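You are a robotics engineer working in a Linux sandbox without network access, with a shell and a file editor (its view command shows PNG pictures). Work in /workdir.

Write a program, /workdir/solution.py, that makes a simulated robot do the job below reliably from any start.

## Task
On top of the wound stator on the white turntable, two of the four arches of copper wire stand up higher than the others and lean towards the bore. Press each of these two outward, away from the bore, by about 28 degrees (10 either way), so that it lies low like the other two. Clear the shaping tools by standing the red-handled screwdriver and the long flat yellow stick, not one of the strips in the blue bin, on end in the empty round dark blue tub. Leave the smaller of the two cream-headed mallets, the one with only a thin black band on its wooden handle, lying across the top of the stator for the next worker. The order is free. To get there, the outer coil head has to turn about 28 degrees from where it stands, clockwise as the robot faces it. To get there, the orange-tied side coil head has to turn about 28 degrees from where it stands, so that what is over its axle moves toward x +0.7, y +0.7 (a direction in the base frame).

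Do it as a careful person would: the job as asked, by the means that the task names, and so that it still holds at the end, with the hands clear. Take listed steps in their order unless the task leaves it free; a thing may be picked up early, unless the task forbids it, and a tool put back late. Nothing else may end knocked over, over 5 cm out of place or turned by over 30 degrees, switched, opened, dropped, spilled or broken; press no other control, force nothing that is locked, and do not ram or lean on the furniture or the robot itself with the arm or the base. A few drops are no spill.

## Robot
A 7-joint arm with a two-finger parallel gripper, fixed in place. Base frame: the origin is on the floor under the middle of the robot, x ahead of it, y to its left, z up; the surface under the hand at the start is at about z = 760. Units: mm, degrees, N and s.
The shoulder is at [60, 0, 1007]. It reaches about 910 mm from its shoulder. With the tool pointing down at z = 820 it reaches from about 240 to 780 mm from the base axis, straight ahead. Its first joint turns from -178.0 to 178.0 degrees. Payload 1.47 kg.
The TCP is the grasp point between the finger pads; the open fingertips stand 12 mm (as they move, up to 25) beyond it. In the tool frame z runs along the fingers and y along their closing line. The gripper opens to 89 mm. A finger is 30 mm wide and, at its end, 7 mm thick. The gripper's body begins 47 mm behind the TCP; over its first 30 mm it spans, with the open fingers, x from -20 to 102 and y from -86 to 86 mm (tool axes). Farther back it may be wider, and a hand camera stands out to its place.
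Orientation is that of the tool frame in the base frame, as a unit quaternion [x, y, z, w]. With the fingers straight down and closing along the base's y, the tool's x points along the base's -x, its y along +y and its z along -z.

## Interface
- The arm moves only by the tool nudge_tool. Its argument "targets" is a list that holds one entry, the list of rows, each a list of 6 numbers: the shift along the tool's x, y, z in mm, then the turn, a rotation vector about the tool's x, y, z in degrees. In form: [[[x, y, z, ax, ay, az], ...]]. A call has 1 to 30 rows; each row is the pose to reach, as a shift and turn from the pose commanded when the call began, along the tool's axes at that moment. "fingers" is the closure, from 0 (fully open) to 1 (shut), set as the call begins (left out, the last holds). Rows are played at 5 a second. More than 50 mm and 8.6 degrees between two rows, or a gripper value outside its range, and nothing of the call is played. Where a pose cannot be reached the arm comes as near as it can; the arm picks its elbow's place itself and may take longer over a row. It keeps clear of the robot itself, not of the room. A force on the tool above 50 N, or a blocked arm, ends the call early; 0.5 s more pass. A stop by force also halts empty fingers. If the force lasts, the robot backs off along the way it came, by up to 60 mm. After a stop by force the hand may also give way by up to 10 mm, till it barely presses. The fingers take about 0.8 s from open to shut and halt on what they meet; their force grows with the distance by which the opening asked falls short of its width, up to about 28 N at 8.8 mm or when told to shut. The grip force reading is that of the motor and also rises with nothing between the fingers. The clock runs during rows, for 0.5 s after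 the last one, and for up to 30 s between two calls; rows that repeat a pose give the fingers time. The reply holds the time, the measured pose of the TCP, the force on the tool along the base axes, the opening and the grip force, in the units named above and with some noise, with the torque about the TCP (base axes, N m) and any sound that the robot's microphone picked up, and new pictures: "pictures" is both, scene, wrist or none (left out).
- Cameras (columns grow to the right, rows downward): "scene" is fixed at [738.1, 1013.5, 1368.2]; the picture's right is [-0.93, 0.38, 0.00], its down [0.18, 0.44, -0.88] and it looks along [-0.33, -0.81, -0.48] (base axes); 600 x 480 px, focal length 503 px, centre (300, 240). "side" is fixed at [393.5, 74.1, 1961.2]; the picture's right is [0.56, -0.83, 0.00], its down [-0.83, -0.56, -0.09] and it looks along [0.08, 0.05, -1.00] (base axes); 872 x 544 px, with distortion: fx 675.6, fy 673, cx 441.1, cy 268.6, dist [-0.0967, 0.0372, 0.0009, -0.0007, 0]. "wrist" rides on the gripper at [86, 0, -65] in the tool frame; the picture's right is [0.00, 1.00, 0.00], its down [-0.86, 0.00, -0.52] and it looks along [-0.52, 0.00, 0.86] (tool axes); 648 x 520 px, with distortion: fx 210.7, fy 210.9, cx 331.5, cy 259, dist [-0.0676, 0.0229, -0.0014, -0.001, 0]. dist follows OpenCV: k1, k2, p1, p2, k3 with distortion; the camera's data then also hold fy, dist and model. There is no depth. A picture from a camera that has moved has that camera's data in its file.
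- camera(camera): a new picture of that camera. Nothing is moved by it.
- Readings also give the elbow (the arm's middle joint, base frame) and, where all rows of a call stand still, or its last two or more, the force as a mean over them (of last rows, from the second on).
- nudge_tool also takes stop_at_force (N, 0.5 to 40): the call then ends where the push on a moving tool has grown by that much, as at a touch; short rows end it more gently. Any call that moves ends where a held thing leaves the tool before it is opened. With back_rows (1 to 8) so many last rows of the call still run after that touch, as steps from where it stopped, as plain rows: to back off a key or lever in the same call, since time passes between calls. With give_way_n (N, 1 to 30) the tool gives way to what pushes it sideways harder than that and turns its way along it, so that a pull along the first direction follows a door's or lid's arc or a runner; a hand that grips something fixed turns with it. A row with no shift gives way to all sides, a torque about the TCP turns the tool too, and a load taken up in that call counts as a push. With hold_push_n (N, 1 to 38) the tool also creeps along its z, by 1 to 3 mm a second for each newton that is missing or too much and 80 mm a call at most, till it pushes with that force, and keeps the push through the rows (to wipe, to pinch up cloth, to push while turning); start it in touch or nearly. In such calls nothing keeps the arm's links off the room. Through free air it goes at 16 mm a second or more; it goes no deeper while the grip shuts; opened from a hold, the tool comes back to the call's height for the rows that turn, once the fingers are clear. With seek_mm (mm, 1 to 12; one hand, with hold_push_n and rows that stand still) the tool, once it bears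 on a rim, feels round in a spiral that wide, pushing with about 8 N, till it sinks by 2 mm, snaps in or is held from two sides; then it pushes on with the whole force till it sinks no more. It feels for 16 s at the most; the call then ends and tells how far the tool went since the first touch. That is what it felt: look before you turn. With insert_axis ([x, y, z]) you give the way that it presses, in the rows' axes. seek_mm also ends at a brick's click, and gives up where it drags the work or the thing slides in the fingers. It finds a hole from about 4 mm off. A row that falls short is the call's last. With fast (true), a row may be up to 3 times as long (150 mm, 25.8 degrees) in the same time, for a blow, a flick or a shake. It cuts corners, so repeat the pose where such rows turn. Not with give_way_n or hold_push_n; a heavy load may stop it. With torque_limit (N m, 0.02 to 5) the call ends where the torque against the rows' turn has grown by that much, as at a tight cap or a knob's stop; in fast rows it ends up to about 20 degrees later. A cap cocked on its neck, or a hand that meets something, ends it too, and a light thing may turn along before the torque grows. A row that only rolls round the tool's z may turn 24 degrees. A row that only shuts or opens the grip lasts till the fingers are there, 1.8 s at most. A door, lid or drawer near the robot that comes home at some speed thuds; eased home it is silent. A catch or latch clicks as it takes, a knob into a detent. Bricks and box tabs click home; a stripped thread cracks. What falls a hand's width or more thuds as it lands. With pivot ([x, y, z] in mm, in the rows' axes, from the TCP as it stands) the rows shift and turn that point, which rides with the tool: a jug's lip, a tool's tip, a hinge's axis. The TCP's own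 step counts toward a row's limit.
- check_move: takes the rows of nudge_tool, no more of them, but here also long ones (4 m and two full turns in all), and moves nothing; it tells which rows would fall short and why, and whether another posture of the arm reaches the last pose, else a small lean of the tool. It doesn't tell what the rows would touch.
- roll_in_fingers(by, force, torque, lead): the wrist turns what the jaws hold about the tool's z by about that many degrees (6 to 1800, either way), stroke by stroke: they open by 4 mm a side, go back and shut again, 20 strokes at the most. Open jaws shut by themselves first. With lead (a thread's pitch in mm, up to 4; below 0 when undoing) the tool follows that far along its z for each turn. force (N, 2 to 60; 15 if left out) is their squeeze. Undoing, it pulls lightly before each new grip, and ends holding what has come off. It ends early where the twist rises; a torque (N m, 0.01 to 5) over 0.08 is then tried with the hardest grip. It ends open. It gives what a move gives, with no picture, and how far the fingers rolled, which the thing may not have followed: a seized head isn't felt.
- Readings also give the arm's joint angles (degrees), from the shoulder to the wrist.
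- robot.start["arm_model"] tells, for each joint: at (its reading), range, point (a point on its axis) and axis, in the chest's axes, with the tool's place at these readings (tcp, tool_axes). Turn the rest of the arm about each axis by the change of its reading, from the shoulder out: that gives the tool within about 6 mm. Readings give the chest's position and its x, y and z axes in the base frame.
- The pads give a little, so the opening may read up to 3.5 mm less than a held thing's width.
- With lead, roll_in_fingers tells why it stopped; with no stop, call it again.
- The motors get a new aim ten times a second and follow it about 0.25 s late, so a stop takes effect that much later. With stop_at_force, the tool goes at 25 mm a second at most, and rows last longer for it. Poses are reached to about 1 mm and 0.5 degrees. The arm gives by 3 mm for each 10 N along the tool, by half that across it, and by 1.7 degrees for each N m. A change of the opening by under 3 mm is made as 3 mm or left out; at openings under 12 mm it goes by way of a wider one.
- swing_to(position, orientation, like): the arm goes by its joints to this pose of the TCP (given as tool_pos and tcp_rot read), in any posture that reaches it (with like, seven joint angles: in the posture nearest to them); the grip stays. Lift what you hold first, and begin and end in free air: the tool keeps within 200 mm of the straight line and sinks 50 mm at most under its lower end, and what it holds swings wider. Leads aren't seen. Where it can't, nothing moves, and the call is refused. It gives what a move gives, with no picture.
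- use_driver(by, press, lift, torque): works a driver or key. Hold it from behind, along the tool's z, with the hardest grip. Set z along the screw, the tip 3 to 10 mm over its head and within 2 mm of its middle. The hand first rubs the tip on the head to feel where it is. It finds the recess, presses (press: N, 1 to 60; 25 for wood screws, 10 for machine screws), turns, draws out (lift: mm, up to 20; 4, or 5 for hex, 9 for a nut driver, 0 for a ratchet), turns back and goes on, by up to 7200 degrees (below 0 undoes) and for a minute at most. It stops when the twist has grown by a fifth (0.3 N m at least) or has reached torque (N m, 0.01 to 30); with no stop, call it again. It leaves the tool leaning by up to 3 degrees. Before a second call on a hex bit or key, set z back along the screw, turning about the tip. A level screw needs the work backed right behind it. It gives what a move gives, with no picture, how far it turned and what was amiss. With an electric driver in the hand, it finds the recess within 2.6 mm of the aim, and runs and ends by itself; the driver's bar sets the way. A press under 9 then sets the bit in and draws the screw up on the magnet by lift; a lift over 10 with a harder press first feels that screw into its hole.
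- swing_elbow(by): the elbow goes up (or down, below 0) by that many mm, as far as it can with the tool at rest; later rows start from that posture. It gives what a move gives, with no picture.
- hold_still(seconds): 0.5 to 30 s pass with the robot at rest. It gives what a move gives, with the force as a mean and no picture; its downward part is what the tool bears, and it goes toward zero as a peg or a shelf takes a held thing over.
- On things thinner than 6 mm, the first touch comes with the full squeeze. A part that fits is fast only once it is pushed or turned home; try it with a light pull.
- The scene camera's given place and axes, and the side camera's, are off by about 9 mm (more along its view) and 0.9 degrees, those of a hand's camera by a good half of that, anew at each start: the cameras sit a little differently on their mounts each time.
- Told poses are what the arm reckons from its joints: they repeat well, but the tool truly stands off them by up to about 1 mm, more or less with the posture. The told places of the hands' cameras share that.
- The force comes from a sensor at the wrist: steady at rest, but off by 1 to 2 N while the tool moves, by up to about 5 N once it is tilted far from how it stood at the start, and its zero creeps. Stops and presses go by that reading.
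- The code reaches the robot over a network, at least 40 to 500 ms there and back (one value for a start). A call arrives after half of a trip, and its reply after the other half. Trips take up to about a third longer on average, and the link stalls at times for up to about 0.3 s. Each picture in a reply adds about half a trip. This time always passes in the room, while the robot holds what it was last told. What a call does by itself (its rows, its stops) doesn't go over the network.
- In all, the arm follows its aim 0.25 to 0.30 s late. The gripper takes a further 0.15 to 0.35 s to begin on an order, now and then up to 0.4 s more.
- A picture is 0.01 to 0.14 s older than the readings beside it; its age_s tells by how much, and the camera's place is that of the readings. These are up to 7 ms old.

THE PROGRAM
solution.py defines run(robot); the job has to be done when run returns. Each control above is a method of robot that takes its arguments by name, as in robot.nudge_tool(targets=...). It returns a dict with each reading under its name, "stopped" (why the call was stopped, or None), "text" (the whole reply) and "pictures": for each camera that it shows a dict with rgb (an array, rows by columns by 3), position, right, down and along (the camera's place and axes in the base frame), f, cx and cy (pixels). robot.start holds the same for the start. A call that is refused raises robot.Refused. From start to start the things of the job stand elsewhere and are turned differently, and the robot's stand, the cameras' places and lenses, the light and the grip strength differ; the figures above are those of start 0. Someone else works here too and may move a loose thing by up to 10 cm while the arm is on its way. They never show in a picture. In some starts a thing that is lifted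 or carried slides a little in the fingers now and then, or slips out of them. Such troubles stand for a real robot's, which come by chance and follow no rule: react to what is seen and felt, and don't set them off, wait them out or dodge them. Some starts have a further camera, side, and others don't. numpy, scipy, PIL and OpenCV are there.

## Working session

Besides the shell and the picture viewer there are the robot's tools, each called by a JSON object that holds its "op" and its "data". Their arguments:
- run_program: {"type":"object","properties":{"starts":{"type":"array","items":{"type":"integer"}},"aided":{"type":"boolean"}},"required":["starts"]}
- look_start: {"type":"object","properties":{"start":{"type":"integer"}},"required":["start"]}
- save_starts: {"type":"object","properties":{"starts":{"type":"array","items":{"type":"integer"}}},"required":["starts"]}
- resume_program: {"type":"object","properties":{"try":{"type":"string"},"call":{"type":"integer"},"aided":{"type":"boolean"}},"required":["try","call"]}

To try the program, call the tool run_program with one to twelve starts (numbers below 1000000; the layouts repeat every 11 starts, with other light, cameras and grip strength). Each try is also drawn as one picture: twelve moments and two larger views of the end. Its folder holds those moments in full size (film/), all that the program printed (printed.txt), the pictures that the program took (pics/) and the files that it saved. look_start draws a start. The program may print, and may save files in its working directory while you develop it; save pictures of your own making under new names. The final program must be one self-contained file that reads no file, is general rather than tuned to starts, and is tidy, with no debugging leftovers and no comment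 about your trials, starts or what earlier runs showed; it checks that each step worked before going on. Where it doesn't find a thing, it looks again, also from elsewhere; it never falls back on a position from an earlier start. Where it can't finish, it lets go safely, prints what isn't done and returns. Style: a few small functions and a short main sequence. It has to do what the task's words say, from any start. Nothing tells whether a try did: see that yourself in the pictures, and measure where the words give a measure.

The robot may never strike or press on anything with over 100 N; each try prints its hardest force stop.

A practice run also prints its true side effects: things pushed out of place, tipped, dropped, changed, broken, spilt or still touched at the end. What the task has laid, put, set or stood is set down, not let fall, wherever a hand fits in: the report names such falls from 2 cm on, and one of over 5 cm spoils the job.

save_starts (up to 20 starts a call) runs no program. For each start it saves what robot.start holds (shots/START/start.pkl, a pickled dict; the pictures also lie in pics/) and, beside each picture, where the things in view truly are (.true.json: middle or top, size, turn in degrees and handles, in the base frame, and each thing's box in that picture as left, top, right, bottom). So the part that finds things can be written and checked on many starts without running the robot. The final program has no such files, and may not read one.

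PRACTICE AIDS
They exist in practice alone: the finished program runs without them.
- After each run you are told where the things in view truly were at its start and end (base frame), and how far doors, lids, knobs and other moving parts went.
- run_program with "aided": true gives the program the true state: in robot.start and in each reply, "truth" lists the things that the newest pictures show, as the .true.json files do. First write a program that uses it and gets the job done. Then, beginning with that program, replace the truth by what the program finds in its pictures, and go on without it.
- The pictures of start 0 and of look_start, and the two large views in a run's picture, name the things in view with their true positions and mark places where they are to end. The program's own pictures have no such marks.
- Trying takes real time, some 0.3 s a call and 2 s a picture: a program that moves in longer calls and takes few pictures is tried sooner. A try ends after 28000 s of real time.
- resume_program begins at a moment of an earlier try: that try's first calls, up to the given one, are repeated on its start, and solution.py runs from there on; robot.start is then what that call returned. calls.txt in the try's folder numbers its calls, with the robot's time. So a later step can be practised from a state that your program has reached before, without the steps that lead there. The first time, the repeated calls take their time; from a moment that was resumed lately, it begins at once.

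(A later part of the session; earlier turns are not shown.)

{"op": "run_program", "data": {"starts": [705,706,707,708,709]}}

```text
start 705: the program ran to its end; ended at 390 s after 201 calls; force stops 0; side effects: none; picture: runs/042_start705/film.png
truly, at the start (base frame, mm): outer coil head middle [501.0, 118.0, 971.0], turned to -28.0 degrees (shut -30.0, open 14.0); orange-tied side coil head middle [494.0, 174.0, 973.0], turned to -28.0 degrees (shut -30.0, open 14.0); red screwdriver middle [311.0, 441.0, 769.0], turned -123.0 degrees; dark blue tub middle [453.0, 377.0, 803.0], turned -88.0 degrees; yellow slot stick middle [486.0, 537.0, 769.0], turned -85.0 degrees; small nylon mallet middle [521.0, -54.0, 774.0], turned -154.0 degrees; wound stator middle [468.0, 148.0, 872.0], turned -135.0 degrees; inner coil head middle [438.0, 182.0, 964.0], turned to -0.0 degrees (shut -30.0, open 36.0); untied side coil head middle [438.0, 118.0, 964.0], turned to -0.0 degrees (shut -30.0, open 14.0); orange tie scrap middle [372.0, 527.0, 760.0], its own corners [[367.0, 543.0, 760.0], [367.0, 528.0, 760.0], [377.0, 511.0, 760.0], [376.0, 543.0, 760.0]], 100% lying open; flat file middle [449.0, 551.0, 767.0], turned -7.0 degrees
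truly, at the end (base frame, mm): outer coil head middle [510.0, 112.0, 962.0], turned to 0.5 degrees (shut -30.0, open 14.0); orange-tied side coil head middle [502.0, 183.0, 964.0], turned to -1.0 degrees (shut -30.0, open 14.0); red screwdriver middle [454.0, 376.0, 841.0], turned -2.0 degrees; dark blue tub middle [453.0, 377.0, 803.0], turned -88.0 degrees; yellow slot stick middle [412.0, 387.0, 836.0], turned 164.0 degrees; small nylon mallet middle [472.0, 125.0, 982.0], turned -90.0 degrees; wound stator middle [468.0, 148.0, 872.0], turned -134.0 degrees; untied side coil head middle [439.0, 117.0, 964.0], turned to -0.2 degrees (shut -30.0, open 14.0); inner coil head middle [438.0, 181.0, 964.0], turned to -0.1 degrees (shut -30.0, open 36.0); turntable middle [470.0, 150.0, 776.0], turned to 1.2 degrees (shut 0.0, open 360.0); turntable base middle [470.0, 150.0, 765.0], turned -90.0 degrees; insulation paper strip middle [647.0, 116.0, 760.0], its own corners [[652.0, 171.0, 760.0], [635.0, 62.0, 760.0], [641.0, 61.0, 760.0], [659.0, 170.0, 760.0]], 100% lying open; nylon shaping mandrel middle [726.0, 283.0, 832.0], turned -90.0 degrees; insulation paper strip middle [432.0, -49.0, 760.0], its own corners [[376.0, -33.0, 760.0], [375.0, -42.0, 760.0], [488.0, -65.0, 760.0], [490.0, -56.0, 760.0]], 100% lying open
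truly, parts that move: outer coil head turns from -30 (shut) to 14 (open) degrees: -28 at the start, -28 to 0.5 on the way, 0.5 at the end; orange-tied side coil head turns from -30 (shut) to 14 (open) degrees: -28 at the start, -28 to -1 on the way, -1 at the end; inner coil head turns from -30 (shut) to 36 (open) degrees: -0 at the start, -0.1 to -0 on the way, -0.1 at the end; untied side coil head turns from -30 (shut) to 14 (open) degrees: -0 at the start, -0.3 to -0 on the way, -0.2 at the end; turntable turns from 0 (shut) to 360 (open) degrees: 0 at the start, -0.6 to 5 on the way, 1.2 at the end; cradle roller turns from 0 (shut) to 360 (open) degrees: -0 at the start, -0 to -0 on the way, -0 at the end; tongs arm turns from 0 (shut) to 17 (open) degrees: -0 at the start, -0 to -0 on the way, -0 at the end; cradle roller turns from 0 (shut) to 360 (open) degrees: -0 at the start, -0 to -0 on the way, -0 at the end

start 706: the program ran to its end; ended at 394 s after 214 calls; force stops 0; side effects: none; picture: runs/042_start706/film.png
truly, at the start (base frame, mm): outer coil head middle [501.0, 118.0, 971.0], turned to -28.0 degrees (shut -30.0, open 14.0); orange-tied side coil head middle [494.0, 174.0, 973.0], turned to -28.0 degrees (shut -30.0, open 14.0); red screwdriver middle [304.0, 431.0, 769.0], turned 66.0 degrees; dark blue tub middle [430.0, 360.0, 803.0], turned -90.0 degrees; yellow slot stick middle [486.0, 537.0, 769.0], turned -85.0 degrees; small nylon mallet middle [521.0, -54.0, 774.0], turned -154.0 degrees; wound stator middle [468.0, 148.0, 872.0], turned -135.0 degrees; untied side coil head middle [438.0, 118.0, 964.0], turned to -0.0 degrees (shut -30.0, open 14.0); inner coil head middle [438.0, 182.0, 964.0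], turned to -0.0 degrees (shut -30.0, open 36.0); turntable middle [470.0, 150.0, 776.0], turned to 0.0 degrees (shut 0.0, open 360.0); turntable base middle [470.0, 150.0, 765.0], turned -90.0 degrees; thread offcut middle [290.0, 127.0, 761.0]; insulation paper strip middle [432.0, -49.0, 760.0], its own corners [[376.0, -33.0, 760.0], [375.0, -42.0, 760.0], [488.0, -65.0, 760.0], [490.0, -56.0, 760.0]], 100% lying open
truly, at the end (base frame, mm): outer coil head middle [510.0, 112.0, 962.0], turned to -0.1 degrees (shut -30.0, open 14.0); orange-tied side coil head middle [501.0, 182.0, 965.0], turned to -2.9 degrees (shut -30.0, open 14.0); red screwdriver middle [436.0, 358.0, 841.0], turned -31.0 degrees; dark blue tub middle [430.0, 360.0, 803.0], turned -90.0 degrees; yellow slot stick middle [393.0, 338.0, 836.0], turned -163.0 degrees; small nylon mallet middle [473.0, 125.0, 982.0], turned -87.0 degrees; wound stator middle [468.0, 148.0, 872.0], turned -134.0 degrees; untied side coil head middle [439.0, 117.0, 964.0], turned to -0.2 degrees (shut -30.0, open 14.0); inner coil head middle [438.0, 181.0, 964.0], turned to -0.2 degrees (shut -30.0, open 36.0); turntable middle [470.0, 150.0, 776.0], turned to 1.1 degrees (shut 0.0, open 360.0); turntable base middle [470.0, 150.0, 765.0], turned -90.0 degrees; insulation paper strip middle [647.0, 116.0, 760.0], its own corners [[652.0, 171.0, 760.0], [635.0, 62.0, 760.0], [641.0, 61.0, 760.0], [659.0, 170.0, 760.0]], 100% lying open; nylon shaping mandrel middle [726.0, 283.0, 832.0], turned -90.0 degrees; insulation paper strip middle [432.0, -49.0, 760.0], its own corners [[376.0, -33.0, 760.0], [375.0, -42.0, 760.0], [488.0, -65.0, 760.0], [490.0, -56.0, 760.0]], 100% lying open
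truly, parts that move: outer coil head turns from -30 (shut) to 14 (open) degrees: -28 at the start, -28 to -0.1 on the way, -0.1 at the end; orange-tied side coil head turns from -30 (shut) to 14 (open) degrees: -28 at the start, -28 to -2.9 on the way, -2.9 at the end; untied side coil head turns from -30 (shut) to 14 (open) degrees: -0 at the start, -0.3 to -0 on the way, -0.2 at the end; inner coil head turns from -30 (shut) to 36 (open) degrees: -0 at the start, -0.2 to -0 on the way, -0.2 at the end; turntable turns from 0 (shut) to 360 (open) degrees: 0 at the start, -1.6 to 5.1 on the way, 1.1 at the end; cradle roller turns from 0 (shut) to 360 (open) degrees: -0 at the start, -0 to -0 on the way, -0 at the end; tongs arm turns from 0 (shut) to 17 (open) degrees: -0 at the start, -0 to -0 on the way, -0 at the end; cradle roller turns from 0 (shut) to 360 (open) degrees: -0 at the start, -0 to -0 on the way, -0 at the end

start 707: the program ran to its end; ended at 576 s after 281 calls; force stops 0; side effects: none; picture: runs/042_start707/film.png
truly, at the start (base frame, mm): outer coil head middle [509.0, -271.0, 971.0], turned to -28.0 degrees (shut -30.0, open 14.0); orange-tied side coil head middle [543.0, -226.0, 973.0], turned to -28.0 degrees (shut -30.0, open 14.0); red screwdriver middle [576.0, 37.0, 769.0], turned -119.0 degrees; dark blue tub middle [629.0, -49.0, 803.0], turned -135.0 degrees; yellow slot stick middle [794.0, 37.0, 769.0], turned -130.0 degrees; small nylon mallet middle [401.0, -407.0, 774.0], turned 161.0 degrees; wound stator middle [506.0, -226.0, 872.0], turned -180.0 degrees; untied side coil head middle [464.0, -226.0, 964.0], turned to -0.0 degrees (shut -30.0, open 14.0); inner coil head middle [509.0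, -181.0, 964.0], turned to -0.0 degrees (shut -30.0, open 36.0); turntable middle [509.0, -226.0, 776.0], turned to 0.0 degrees (shut 0.0, open 360.0); thread offcut middle [365.0, -115.0, 761.0]; insulation paper strip middle [342.0, -340.0, 760.0], its own corners [[313.0, -290.0, 760.0], [306.0, -295.0, 760.0], [370.0, -391.0, 760.0], [378.0, -386.0, 760.0]], 100% lying open; turntable base middle [509.0, -226.0, 765.0], turned -135.0 degrees
truly, at the end (base frame, mm): outer coil head middle [516.0, -281.0, 962.0], turned to -1.1 degrees (shut -30.0, open 14.0); orange-tied side coil head middle [553.0, -221.0, 965.0], turned to -4.1 degrees (shut -30.0, open 14.0); red screwdriver middle [635.0, -56.0, 841.0], turned -126.0 degrees; dark blue tub middle [629.0, -50.0, 803.0], turned -135.0 degrees; yellow slot stick middle [606.0, -14.0, 836.0], turned 121.0 degrees; small nylon mallet middle [496.0, -249.0, 981.0], turned -121.0 degrees; wound stator middle [506.0, -227.0, 872.0], turned -173.0 degrees; untied side coil head middle [464.0, -232.0, 964.0], turned to -0.3 degrees (shut -30.0, open 14.0); inner coil head middle [504.0, -182.0, 964.0], turned to -0.2 degrees (shut -30.0, open 36.0); turntable middle [509.0, -226.0, 776.0], turned to 7.4 degrees (shut 0.0, open 360.0); turntable base middle [509.0, -226.0, 765.0], turned -135.0 degrees; insulation paper strip middle [342.0, -340.0, 760.0], its own corners [[313.0, -290.0, 760.0], [306.0, -295.0, 760.0], [370.0, -391.0, 760.0], [378.0, -386.0, 760.0]], 100% lying open; insulation paper strip middle [610.0, -375.0, 760.0], its own corners [[653.0, -340.0, 760.0], [563.0, -405.0, 760.0], [567.0, -411.0, 760.0], [657.0, -346.0, 760.0]], 100% lying open; thread offcut middle [365.0, -115.0, 761.0]
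truly, parts that move: outer coil head turns from -30 (shut) to 14 (open) degrees: -28 at the start, -28 to -1.1 on the way, -1.1 at the end; orange-tied side coil head turns from -30 (shut) to 14 (open) degrees: -28 at the start, -28 to -4.1 on the way, -4.1 at the end; untied side coil head turns from -30 (shut) to 14 (open) degrees: -0 at the start, -0.3 to -0 on the way, -0.3 at the end; inner coil head turns from -30 (shut) to 36 (open) degrees: -0 at the start, -0.2 to -0 on the way, -0.2 at the end; turntable turns from 0 (shut) to 360 (open) degrees: 0 at the start, -1 to 7.7 on the way, 7.4 at the end; cradle roller turns from 0 (shut) to 360 (open) degrees: -0 at the start, -0 to -0 on the way, -0 at the end; tongs arm turns from 0 (shut) to 17 (open) degrees: -0 at the start, -0 to -0 on the way, -0 at the end; cradle roller turns from 0 (shut) to 360 (open) degrees: -0 at the start, -0 to -0 on the way, -0 at the end

start 708: the program ran to its end; ended at 408 s after 204 calls; force stops 0; side effects: none; picture: runs/042_start708/film.png
truly, at the start (base frame, mm): outer coil head middle [438.0, -412.0, 971.0], turned to -28.0 degrees (shut -30.0, open 14.0); orange-tied side coil head middle [473.0, -367.0, 973.0], turned to -28.0 degrees (shut -30.0, open 14.0); red screwdriver middle [482.0, -84.0, 769.0], turned -134.0 degrees; dark blue tub middle [555.0, -214.0, 803.0], turned 148.0 degrees; yellow slot stick middle [724.0, -105.0, 769.0], turned -130.0 degrees; small nylon mallet middle [330.0, -548.0, 774.0], turned 161.0 degrees; wound stator middle [435.0, -368.0, 872.0], turned -180.0 degrees; inner coil head middle [438.0, -323.0, 964.0], turned to -0.0 degrees (shut -30.0, open 36.0); untied side coil head middle [393.0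, -368.0, 964.0], turned to -0.0 degrees (shut -30.0, open 14.0); thread offcut middle [295.0, -257.0, 761.0]; turntable middle [438.0, -368.0, 776.0], turned to 0.0 degrees (shut 0.0, open 360.0); turntable base middle [438.0, -368.0, 765.0], turned -135.0 degrees
truly, at the end (base frame, mm): outer coil head middle [440.0, -422.0, 962.0], turned to -1.6 degrees (shut -30.0, open 14.0); orange-tied side coil head middle [482.0, -367.0, 966.0], turned to -6.9 degrees (shut -30.0, open 14.0); red screwdriver middle [554.0, -214.0, 841.0], turned -108.0 degrees; dark blue tub middle [555.0, -214.0, 803.0], turned 148.0 degrees; yellow slot stick middle [543.0, -174.0, 835.0], turned 106.0 degrees; small nylon mallet middle [420.0, -383.0, 984.0], turned -142.0 degrees; wound stator middle [435.0, -368.0, 872.0], turned -179.0 degrees; untied side coil head middle [393.0, -369.0, 964.0], turned to -0.3 degrees (shut -30.0, open 14.0); inner coil head middle [438.0, -323.0, 964.0], turned to -0.2 degrees (shut -30.0, open 36.0); turntable middle [439.0, -368.0, 776.0], turned to 1.2 degrees (shut 0.0, open 360.0); turntable base middle [439.0, -368.0, 765.0], turned -135.0 degrees; insulation paper strip middle [271.0, -482.0, 760.0], its own corners [[243.0, -431.0, 760.0], [235.0, -436.0, 760.0], [299.0, -532.0, 760.0], [307.0, -527.0, 760.0]], 100% lying open; thread offcut middle [295.0, -257.0, 761.0]; insulation paper strip middle [539.0, -517.0, 760.0], its own corners [[582.0, -482.0, 760.0], [493.0, -546.0, 760.0], [497.0, -552.0, 760.0], [586.0, -487.0, 760.0]], 100% lying open
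truly, parts that move: outer coil head turns from -30 (shut) to 14 (open) degrees: -28 at the start, -28 to -1.6 on the way, -1.6 at the end; orange-tied side coil head turns from -30 (shut) to 14 (open) degrees: -28 at the start, -28 to -6.9 on the way, -6.9 at the end; inner coil head turns from -30 (shut) to 36 (open) degrees: -0 at the start, -0.2 to -0 on the way, -0.2 at the end; untied side coil head turns from -30 (shut) to 14 (open) degrees: -0 at the start, -0.3 to -0 on the way, -0.3 at the end; turntable turns from 0 (shut) to 360 (open) degrees: 0 at the start, -2.9 to 2.7 on the way, 1.2 at the end; cradle roller turns from 0 (shut) to 360 (open) degrees: -0 at the start, -0 to -0 on the way, -0 at the end; cradle roller turns from 0 (shut) to 360 (open) degrees: -0 at the start, -0 to -0 on the way, -0 at the end; cradle roller turns from 0 (shut) to 360 (open) degrees: -0 at the start, -0 to -0 on the way, -0 at the end

start 709: the program ran to its end; ended at 481 s after 221 calls; force stops 0; side effects: none; picture: runs/042_start709/film.png
truly, at the start (base frame, mm): outer coil head middle [501.0, 118.0, 971.0], turned to -28.0 degrees (shut -30.0, open 14.0); orange-tied side coil head middle [494.0, 174.0, 973.0], turned to -28.0 degrees (shut -30.0, open 14.0); red screwdriver middle [326.0, 371.0, 769.0], turned -96.0 degrees; dark blue tub middle [423.0, 348.0, 803.0], turned -18.0 degrees; yellow slot stick middle [486.0, 537.0, 769.0], turned -85.0 degrees; small nylon mallet middle [521.0, -54.0, 774.0], turned -154.0 degrees; wound stator middle [468.0, 148.0, 872.0], turned -135.0 degrees; untied side coil head middle [438.0, 118.0, 964.0], turned to -0.0 degrees (shut -30.0, open 14.0); inner coil head middle [438.0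, 182.0, 964.0], turned to -0.0 degrees (shut -30.0, open 36.0); insulation paper strip middle [432.0, -49.0, 760.0], its own corners [[376.0, -33.0, 760.0], [375.0, -42.0, 760.0], [488.0, -65.0, 760.0], [490.0, -56.0, 760.0]], 100% lying open
truly, at the end (base frame, mm): outer coil head middle [512.0, 114.0, 962.0], turned to -0.8 degrees (shut -30.0, open 14.0); orange-tied side coil head middle [499.0, 183.0, 966.0], turned to -5.0 degrees (shut -30.0, open 14.0); red screwdriver middle [461.0, 301.0, 841.0], turned -53.0 degrees; dark blue tub middle [456.0, 304.0, 803.0], turned -19.0 degrees; yellow slot stick middle [421.0, 313.0, 830.0], turned 168.0 degrees; small nylon mallet middle [473.0, 125.0, 982.0], turned -85.0 degrees; wound stator middle [468.0, 147.0, 872.0], turned -131.0 degrees; untied side coil head middle [441.0, 116.0, 964.0], turned to -0.3 degrees (shut -30.0, open 14.0); inner coil head middle [436.0, 179.0, 964.0], turned to -0.2 degrees (shut -30.0, open 36.0); turntable middle [470.0, 150.0, 776.0], turned to 4.3 degrees (shut 0.0, open 360.0); insulation paper strip middle [647.0, 116.0, 760.0], its own corners [[652.0, 171.0, 760.0], [635.0, 62.0, 760.0], [641.0, 61.0, 760.0], [659.0, 170.0, 760.0]], 100% lying open; nylon shaping mandrel middle [726.0, 283.0, 832.0], turned -90.0 degrees; insulation paper strip middle [432.0, -49.0, 760.0], its own corners [[376.0, -33.0, 760.0], [375.0, -42.0, 760.0], [488.0, -65.0, 760.0], [490.0, -56.0, 760.0]], 100% lying open
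truly, parts that move: outer coil head turns from -30 (shut) to 14 (open) degrees: -28 at the start, -28 to -0.8 on the way, -0.8 at the end; orange-tied side coil head turns from -30 (shut) to 14 (open) degrees: -28 at the start, -28 to -5 on the way, -5 at the end; untied side coil head turns from -30 (shut) to 14 (open) degrees: -0 at the start, -0.3 to -0 on the way, -0.3 at the end; inner coil head turns from -30 (shut) to 36 (open) degrees: -0 at the start, -0.2 to -0 on the way, -0.2 at the end; turntable turns from 0 (shut) to 360 (open) degrees: 0 at the start, -0.9 to 4.6 on the way, 4.3 at the end; long-nose pliers handle turns from 0 (shut) to 32 (open) degrees: 0 at the start, 0 to 0 on the way, 0 at the end; cradle roller turns from 0 (shut) to 360 (open) degrees: -0 at the start, -0 to -0 on the way, -0 at the end; tongs arm turns from 0 (shut) to 17 (open) degrees: -0 at the start, -0 to -0 on the way, -0 at the end
```

```bash
cd /workdir; cat dev/t_seq.py; python dev/t_seq.py $(ls runs | grep -E '^04[12]'); for r in $(ls runs | grep -E '^04[012]'); do echo "$r printed: $(wc -c < runs/$r/printed.txt)"; done; ls runs/042_start709 runs/042_start709/film runs/042_start709/pics | head -120
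```

```text
import json,glob,sys,os
for run in sys.argv[1:]:
    out=[]
    for f in sorted(glob.glob(f'runs/{run}/pics/*wrist.json')):
        d=json.load(open(f)); p=d['position']; n=os.path.basename(f).split('_')[0]
        if p[2]<1000: out.append(f"[{n}:{p[0]:.0f},{p[1]:.0f}]")
        else: out.append('.')
    print(run[4:],''.join(out))
start700 ..................[113:288,151]..........[162:446,362]......[191:302,524].......[230:207,227]......[253:206,223]..........[312:421,-129]....
start701 ..................[118:655,19]..........[169:716,27]..........[220:278,-390]....
start702 ..................[114:449,-81]......[139:438,-89]..........[201:716,-129]..........[252:351,-461]....
start703 ..................[116:286,212]..........[180:548,399]..........[230:522,-79]....
start704 ..................[110:513,448]..........[161:546,361]..........[211:509,-134]....
start705 ..................[113:332,472]..........[166:498,412]..........[215:472,-78]....
start706 ..................[113:361,552]..........[177:487,528]..........[227:473,-79]....
start707 ..................[117:552,-10]......[148:664,133]......[189:711,196]..........[251:714,-60]..........[302:337,-386]....
start708 ..................[116:398,-170]..........[169:643,-201]..........[219:279,-531]....
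start709 ..................[116:311,218]......[140:315,251]..........[190:500,398]..........[240:472,-78]....
040_start12345 printed: 0
040_start2001 printed: 0
040_start4260 printed: 0
040_start456789 printed: 0
040_start5333 printed: 0
040_start8640 printed: 0
041_start700 printed: 0
041_start701 printed: 0
041_start702 printed: 0
041_start703 printed: 0
041_start704 printed: 0
042_start705 printed: 0
042_start706 printed: 0
042_start707 printed: 0
042_start708 printed: 0
042_start709 printed: 0
runs/042_start709:
calls.txt
film
film.png
pics
printed.txt
solution.py

runs/042_start709/film:
00_0s.png
01_26s.png
02_49s.png
03_85s.png
04_109s.png
05_137s.png
06_164s.png
07_207s.png
08_259s.png
09_321s.png
10_399s.png
11_481s.png

runs/042_start709/pics:
000_scene.json
000_scene.png
000_side.json
000_side.png
000_wrist.json
000_wrist.png
004_wrist.json
004_wrist.png
006_wrist.json
006_wrist.png
009_wrist.json
009_wrist.png
012_wrist.json
012_wrist.png
014_wrist.json
014_wrist.png
017_wrist.json
017_wrist.png
020_wrist.json
020_wrist.png
022_wrist.json
022_wrist.png
025_wrist.json
025_wrist.png
029_wrist.json
029_wrist.png
031_wrist.json
031_wrist.png
099_wrist.json
099_wrist.png
101_wrist.json
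101_wrist.png
103_wrist.json
103_wrist.png
107_wrist.json
107_wrist.png
109_wrist.json
109_wrist.png
111_wrist.json
111_wrist.png
116_wrist.json
116_wrist.png
123_wrist.json
123_wrist.png
126_wrist.json
126_wrist.png
128_wrist.json
128_wrist.png
130_wrist.json
130_wrist.png
132_wrist.json
132_wrist.png
135_wrist.json
135_wrist.png
140_wrist.json
140_wrist.png
150_wrist.json
150_wrist.png
169_wrist.json
169_wrist.png
171_wrist.json
171_wrist.png
173_wrist.json
173_wrist.png
175_wrist.json
175_wrist.png
177_wrist.json
177_wrist.png
180_wrist.json
180_wrist.png
182_wrist.json
182_wrist.png
184_wrist.json
184_wrist.png
186_wrist.json
186_wrist.png
190_wrist.json
190_wrist.png
201_wrist.json
201_wrist.png
218_wrist.json
218_wrist.png
220_wrist.json
220_wrist.png
222_wrist.json
222_wrist.png
225_wrist.json
225_wrist.png
227_wrist.json
227_wrist.png
229_wrist.json
229_wrist.png
231_wrist.json
231_wrist.png
233_wrist.json
233_wrist.png
235_wrist.json
```

View /workdir/runs/042_start709/film.png

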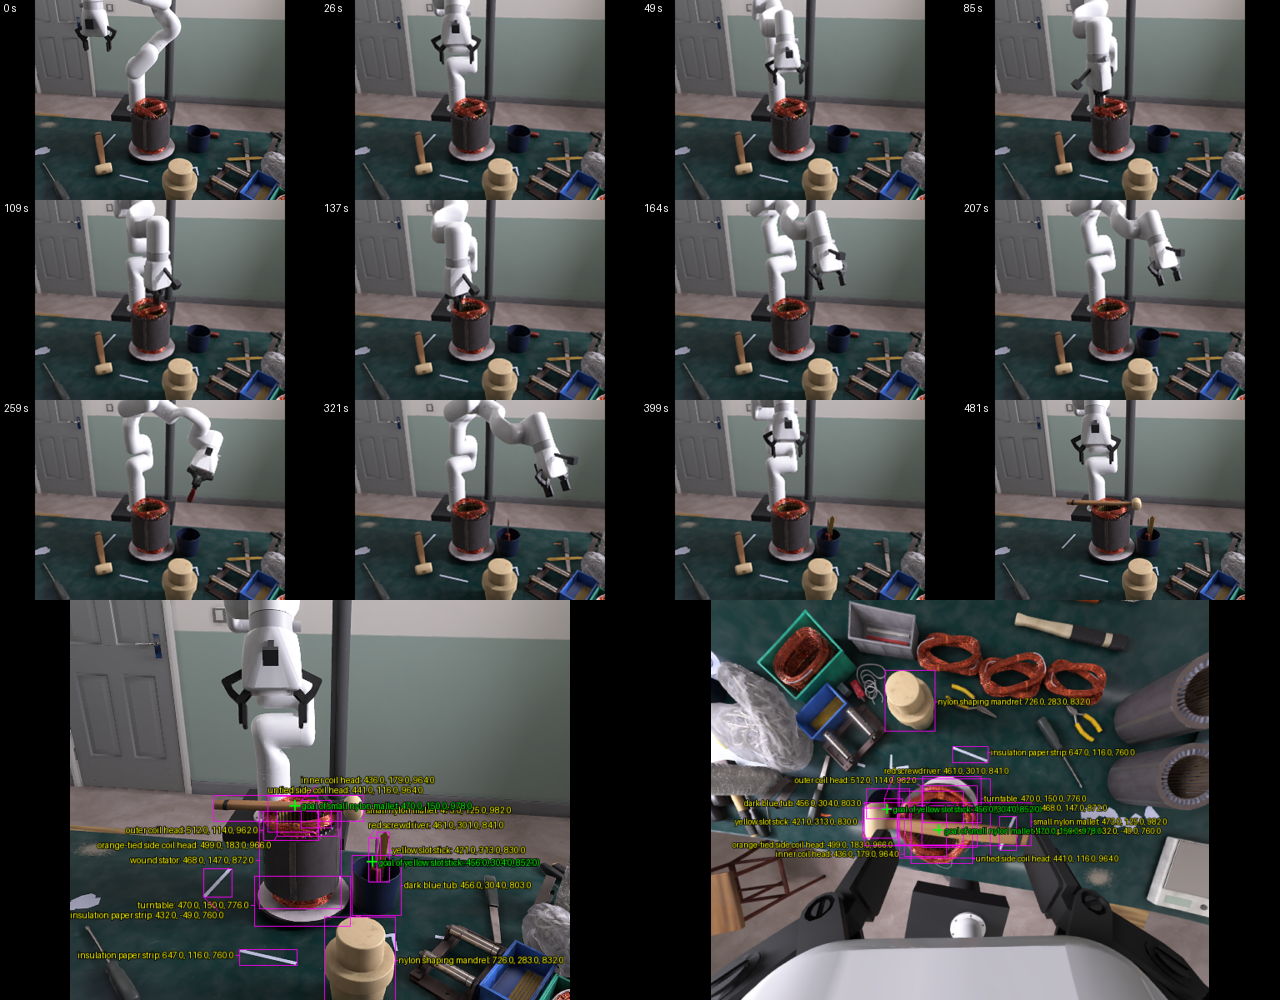

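View /workdir/runs/042_start707/film.png

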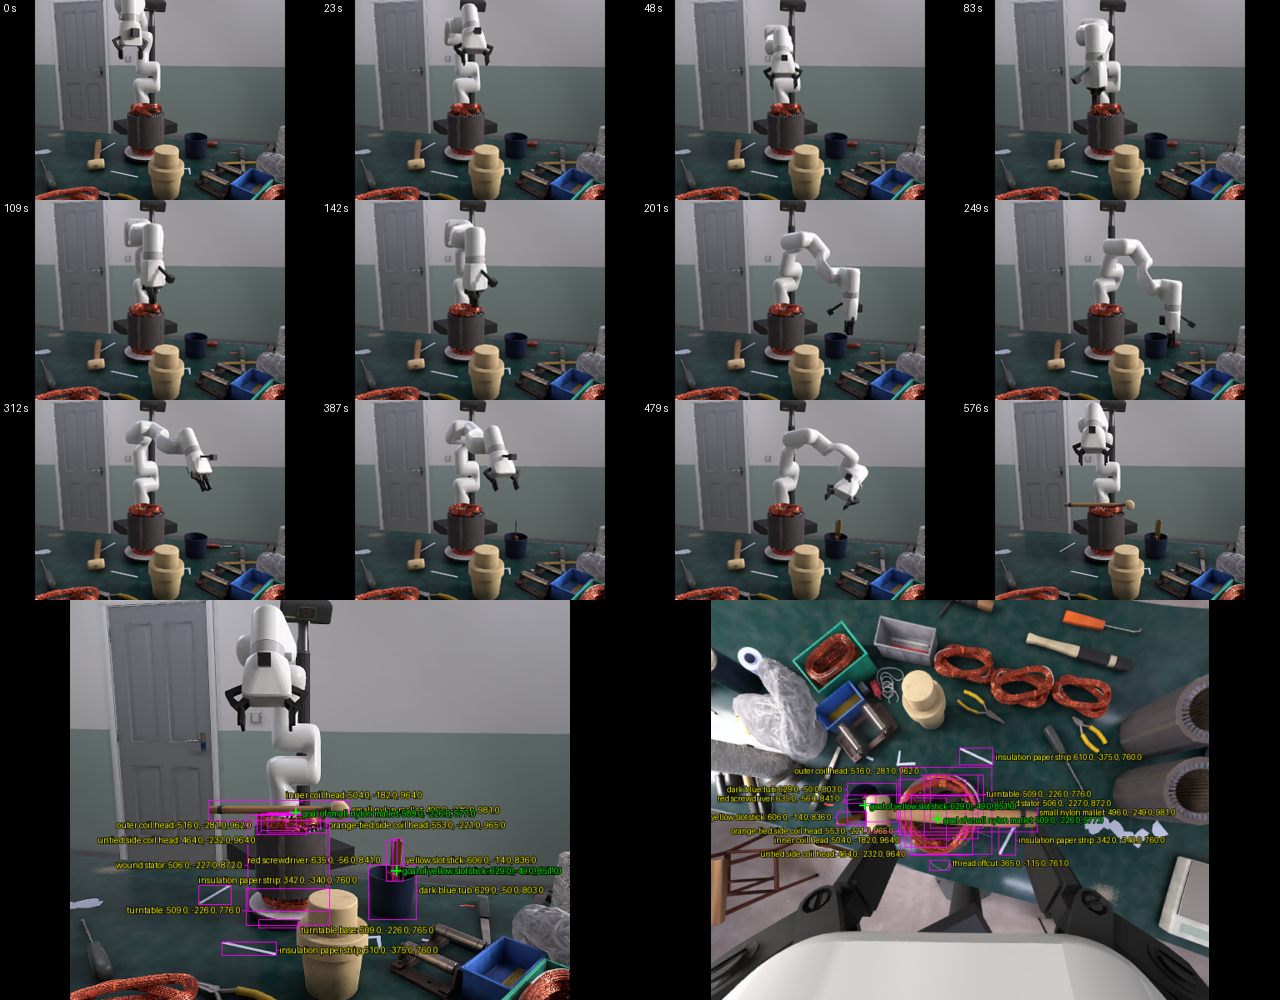

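```bash
cd /workdir; echo ---709; sed -n 85,112p runs/042_start709/calls.txt | cut -c1-220; echo ---700; sed -n 125,235p runs/041_start700/calls.txt | cut -c1-200
```

```text
---709
85 176.9 s nudge_tool
86 178.6 s swing_to
87 179.7 s nudge_tool
88 185.4 s nudge_tool
89 187.3 s swing_to
90 189.2 s swing_to
91 190.3 s nudge_tool
92 192.9 s nudge_tool
93 195.2 s nudge_tool
94 197.9 s nudge_tool
95 201.0 s nudge_tool
96 204.2 s swing_to
97 205.3 s nudge_tool
98 207.1 s swing_to
99 208.2 s nudge_tool
100 209.8 s swing_to
101 210.9 s nudge_tool
102 214.9 s swing_to
103 216.0 s nudge_tool
104 217.6 s swing_to
105 218.7 s nudge_tool
106 220.3 s swing_to
107 221.4 s nudge_tool
108 226.9 s nudge_tool
109 229.4 s swing_to
110 231.9 s swing_to
111 232.9 s nudge_tool
112 236.8 s nudge_tool
---700
125 260.6 s nudge_tool
126 262.6 s swing_to
127 264.4 s nudge_tool
128 276.9 s nudge_tool
129 279.2 s swing_to
130 281.5 s swing_to
131 282.5 s nudge_tool
132 286.2 s nudge_tool
133 288.4 s nudge_tool
134 289.7 s nudge_tool
135 292.0 s nudge_tool
136 293.6 s nudge_tool
137 295.5 s nudge_tool
138 297.5 s swing_to
139 299.7 s nudge_tool
140 302.0 s nudge_tool
141 304.6 s nudge_tool
142 307.5 s nudge_tool
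143 310.1 s swing_to
144 311.2 s nudge_tool
145 312.8 s swing_to
146 313.8 s nudge_tool
147 315.4 s swing_to
148 316.4 s nudge_tool
149 320.2 s swing_to
150 322.0 s nudge_tool
151 324.4 s swing_to
152 326.2 s nudge_tool
153 327.7 s swing_to
154 328.8 s nudge_tool
155 335.4 s nudge_tool
156 338.1 s swing_to
157 339.1 s nudge_tool
158 342.8 s nudge_tool
159 345.1 s nudge_tool
160 346.4 s nudge_tool
161 349.1 s nudge_tool
162 350.7 s nudge_tool
163 352.5 s nudge_tool
164 355.1 s nudge_tool
165 357.0 s swing_to
166 358.8 s swing_to
167 359.8 s nudge_tool
168 362.5 s nudge_tool
169 364.7 s swing_to
170 366.9 s swing_to
171 368.8 s nudge_tool
172 371.0 s nudge_tool
173 373.4 s nudge_tool
174 375.5 s nudge_tool
175 378.1 s nudge_tool
176 380.5 s swing_to
177 382.8 s swing_to
178 383.8 s nudge_tool
179 385.5 s swing_to
180 386.6 s nudge_tool
181 388.8 s swing_to
182 390.6 s nudge_tool
183 394.3 s swing_to
184 395.3 s nudge_tool
185 396.9 s swing_to
186 398.0 s nudge_tool
187 400.1 s swing_to
188 401.9 s nudge_tool
189 411.3 s nudge_tool
190 413.9 s swing_to
191 416.5 s swing_to
192 417.5 s nudge_tool
193 419.6 s nudge_tool
194 421.9 s nudge_tool
195 424.5 s nudge_tool
196 427.0 s nudge_tool
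197 429.5 s swing_to
198 432.0 s swing_to
199 433.0 s nudge_tool
200 434.8 s swing_to
201 435.8 s nudge_tool
202 438.1 s swing_to
203 439.9 s nudge_tool
204 442.8 s swing_to
205 443.9 s nudge_tool
206 445.4 s swing_to
207 446.5 s nudge_tool
208 447.9 s swing_to
209 448.9 s nudge_tool
210 454.6 s nudge_tool
211 457.2 s swing_to
212 459.7 s swing_to
213 460.7 s nudge_tool
214 464.4 s nudge_tool
215 466.7 s nudge_tool
216 467.9 s nudge_tool
217 470.4 s nudge_tool
218 472.0 s nudge_tool
219 473.8 s nudge_tool
220 476.2 s swing_to
221 478.6 s swing_to
222 479.7 s nudge_tool
223 481.9 s nudge_tool
224 483.6 s swing_to
225 484.9 s swing_to
226 486.1 s swing_to
227 487.3 s swing_to
228 488.5 s swing_to
229 489.7 s swing_to
230 490.9 s swing_to
231 492.2 s swing_to
232 493.4 s swing_to
233 495.1 s nudge_tool
234 499.9 s nudge_tool
235 504.2 s nudge_tool
```

```bash
cd /workdir; grep -n "^def \|^class \|    def " solution.py; sed -n '/^def take/,$p' solution.py | head -330
```

```text
31:class Trouble(Exception):
37:def unit(v):
41:def heading(angle):
46:def bearing(v):
50:def spread(v):
55:def wrap(angle):
59:def turn(axis, angle):
63:def level(point, z):
67:def raised(pose, by):
71:def tilted(toward, tilt):
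77:def grid(centre, half, step):
85:class Arm:
88:    def __init__(self, robot):
94:    def read(self, reply):
102:    def play(self, shifts, turns=0, **options):
107:    def slide(self, shift, step=15.0, twist=(0, 0, 0), **options):
113:    def glide(self, pose):
120:    def touch(self, lowest, expected=np.inf, step=2.0):
130:    def land(self, z, slack):
137:    def grip(self, width):
140:    def swing(self, pose, joints):
150:    def chain(self, joints):
161:    def solve(self, pose, seed):
175:    def margin(self, joints):
182:    def posture(self, pose):
202:class Picture:
205:    def __init__(self, data, fix, opening, laden=False):
214:    def pose(self):
217:    def sample(self, image, points):
230:    def shows(self, colour, points):
238:    def texture(self, points):
243:def landmarks(picture):
254:def shared_rays(pictures):
266:def calibrate(pictures):
270:    def misses(guess):
284:def stereo(a, b, focal=190):
307:def bar(outline, start=-np.inf, end=np.inf):
314:def ring(inner, outer):
333:def stencil(distance):
339:def contrast(pictures, colour, points, weights):
346:def joint(shape, scores):
351:def search(pictures, shape, centre, half, shunned=(), step=3.0):
370:def flat_score(pictures, shape):
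379:def tub_score(pictures):
385:    def score(picture, p):
393:def fit(pictures, shape, spot):
398:    def moved(change):
408:def spot_in(pictures, shape, centre, half):
415:def raised_side(points, centre):
431:def hand_balls(opening):
440:def string(start, end, radius):
445:def placed(balls, pose):
449:def gap(balls, columns):
457:class Cell:
460:    def __init__(self, robot):
468:    def snap(self):
472:    def scan(self, pictures):
487:    def forget(self, columns):
492:    def mark(self, shape, columns):
496:    def room(self, balls):
500:    def room_at(self, joints, opening=None):
508:def lifted(arm, joints, height):
515:def route(arm, first, last, height):
529:def travel(cell, pose, goal=None):
557:def view(cell, point, distance, yaw=0, tilt=31):
569:def survey(cell, bearings, distance):
573:def close_views(cell, point, z):
580:def stator_views(cell, point):
585:def locate(cell, shape):
606:def still_there(cell, shape, picture, slack):
620:def find_stator(cell):
627:def touch_arch(cell, angle, radius, across):
634:def leave_arch(arm, angle):
639:def arch_height(cell, angle, across):
649:def press_arch(cell, angle, radius, height):
658:def press_coil_heads(cell):
685:def find_lying(cell, shape):
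692:def grasps(cell, shape, along, width, tilts):
709:def best_grasp(cell, shape, along, width, tilts):
716:def in_hand(cell, shape, pose, along):
723:def check_grip(cell, grasp):
728:def pick_up(cell, shape, grasp):
751:def let_go(cell):
758:def put_down(cell, pose):
785:def standing(pictures, tub, shape):
803:def tools_in_tub(cell):
817:def upright_pose(cell, shape, stance, held, least_room):
843:def plan_standing(cell, shape):
854:def lay_anew(cell, shape):
873:def carry_over_tub(cell, shape, stance, held):
888:def stand_tool(cell, shape):
914:def mallet_on_stator(cell):
922:def lying_pose(cell, held):
939:def lay_mallet(cell):
964:def look_round(cell):
969:def persist(cell, step, *things):
982:def run(robot):
```

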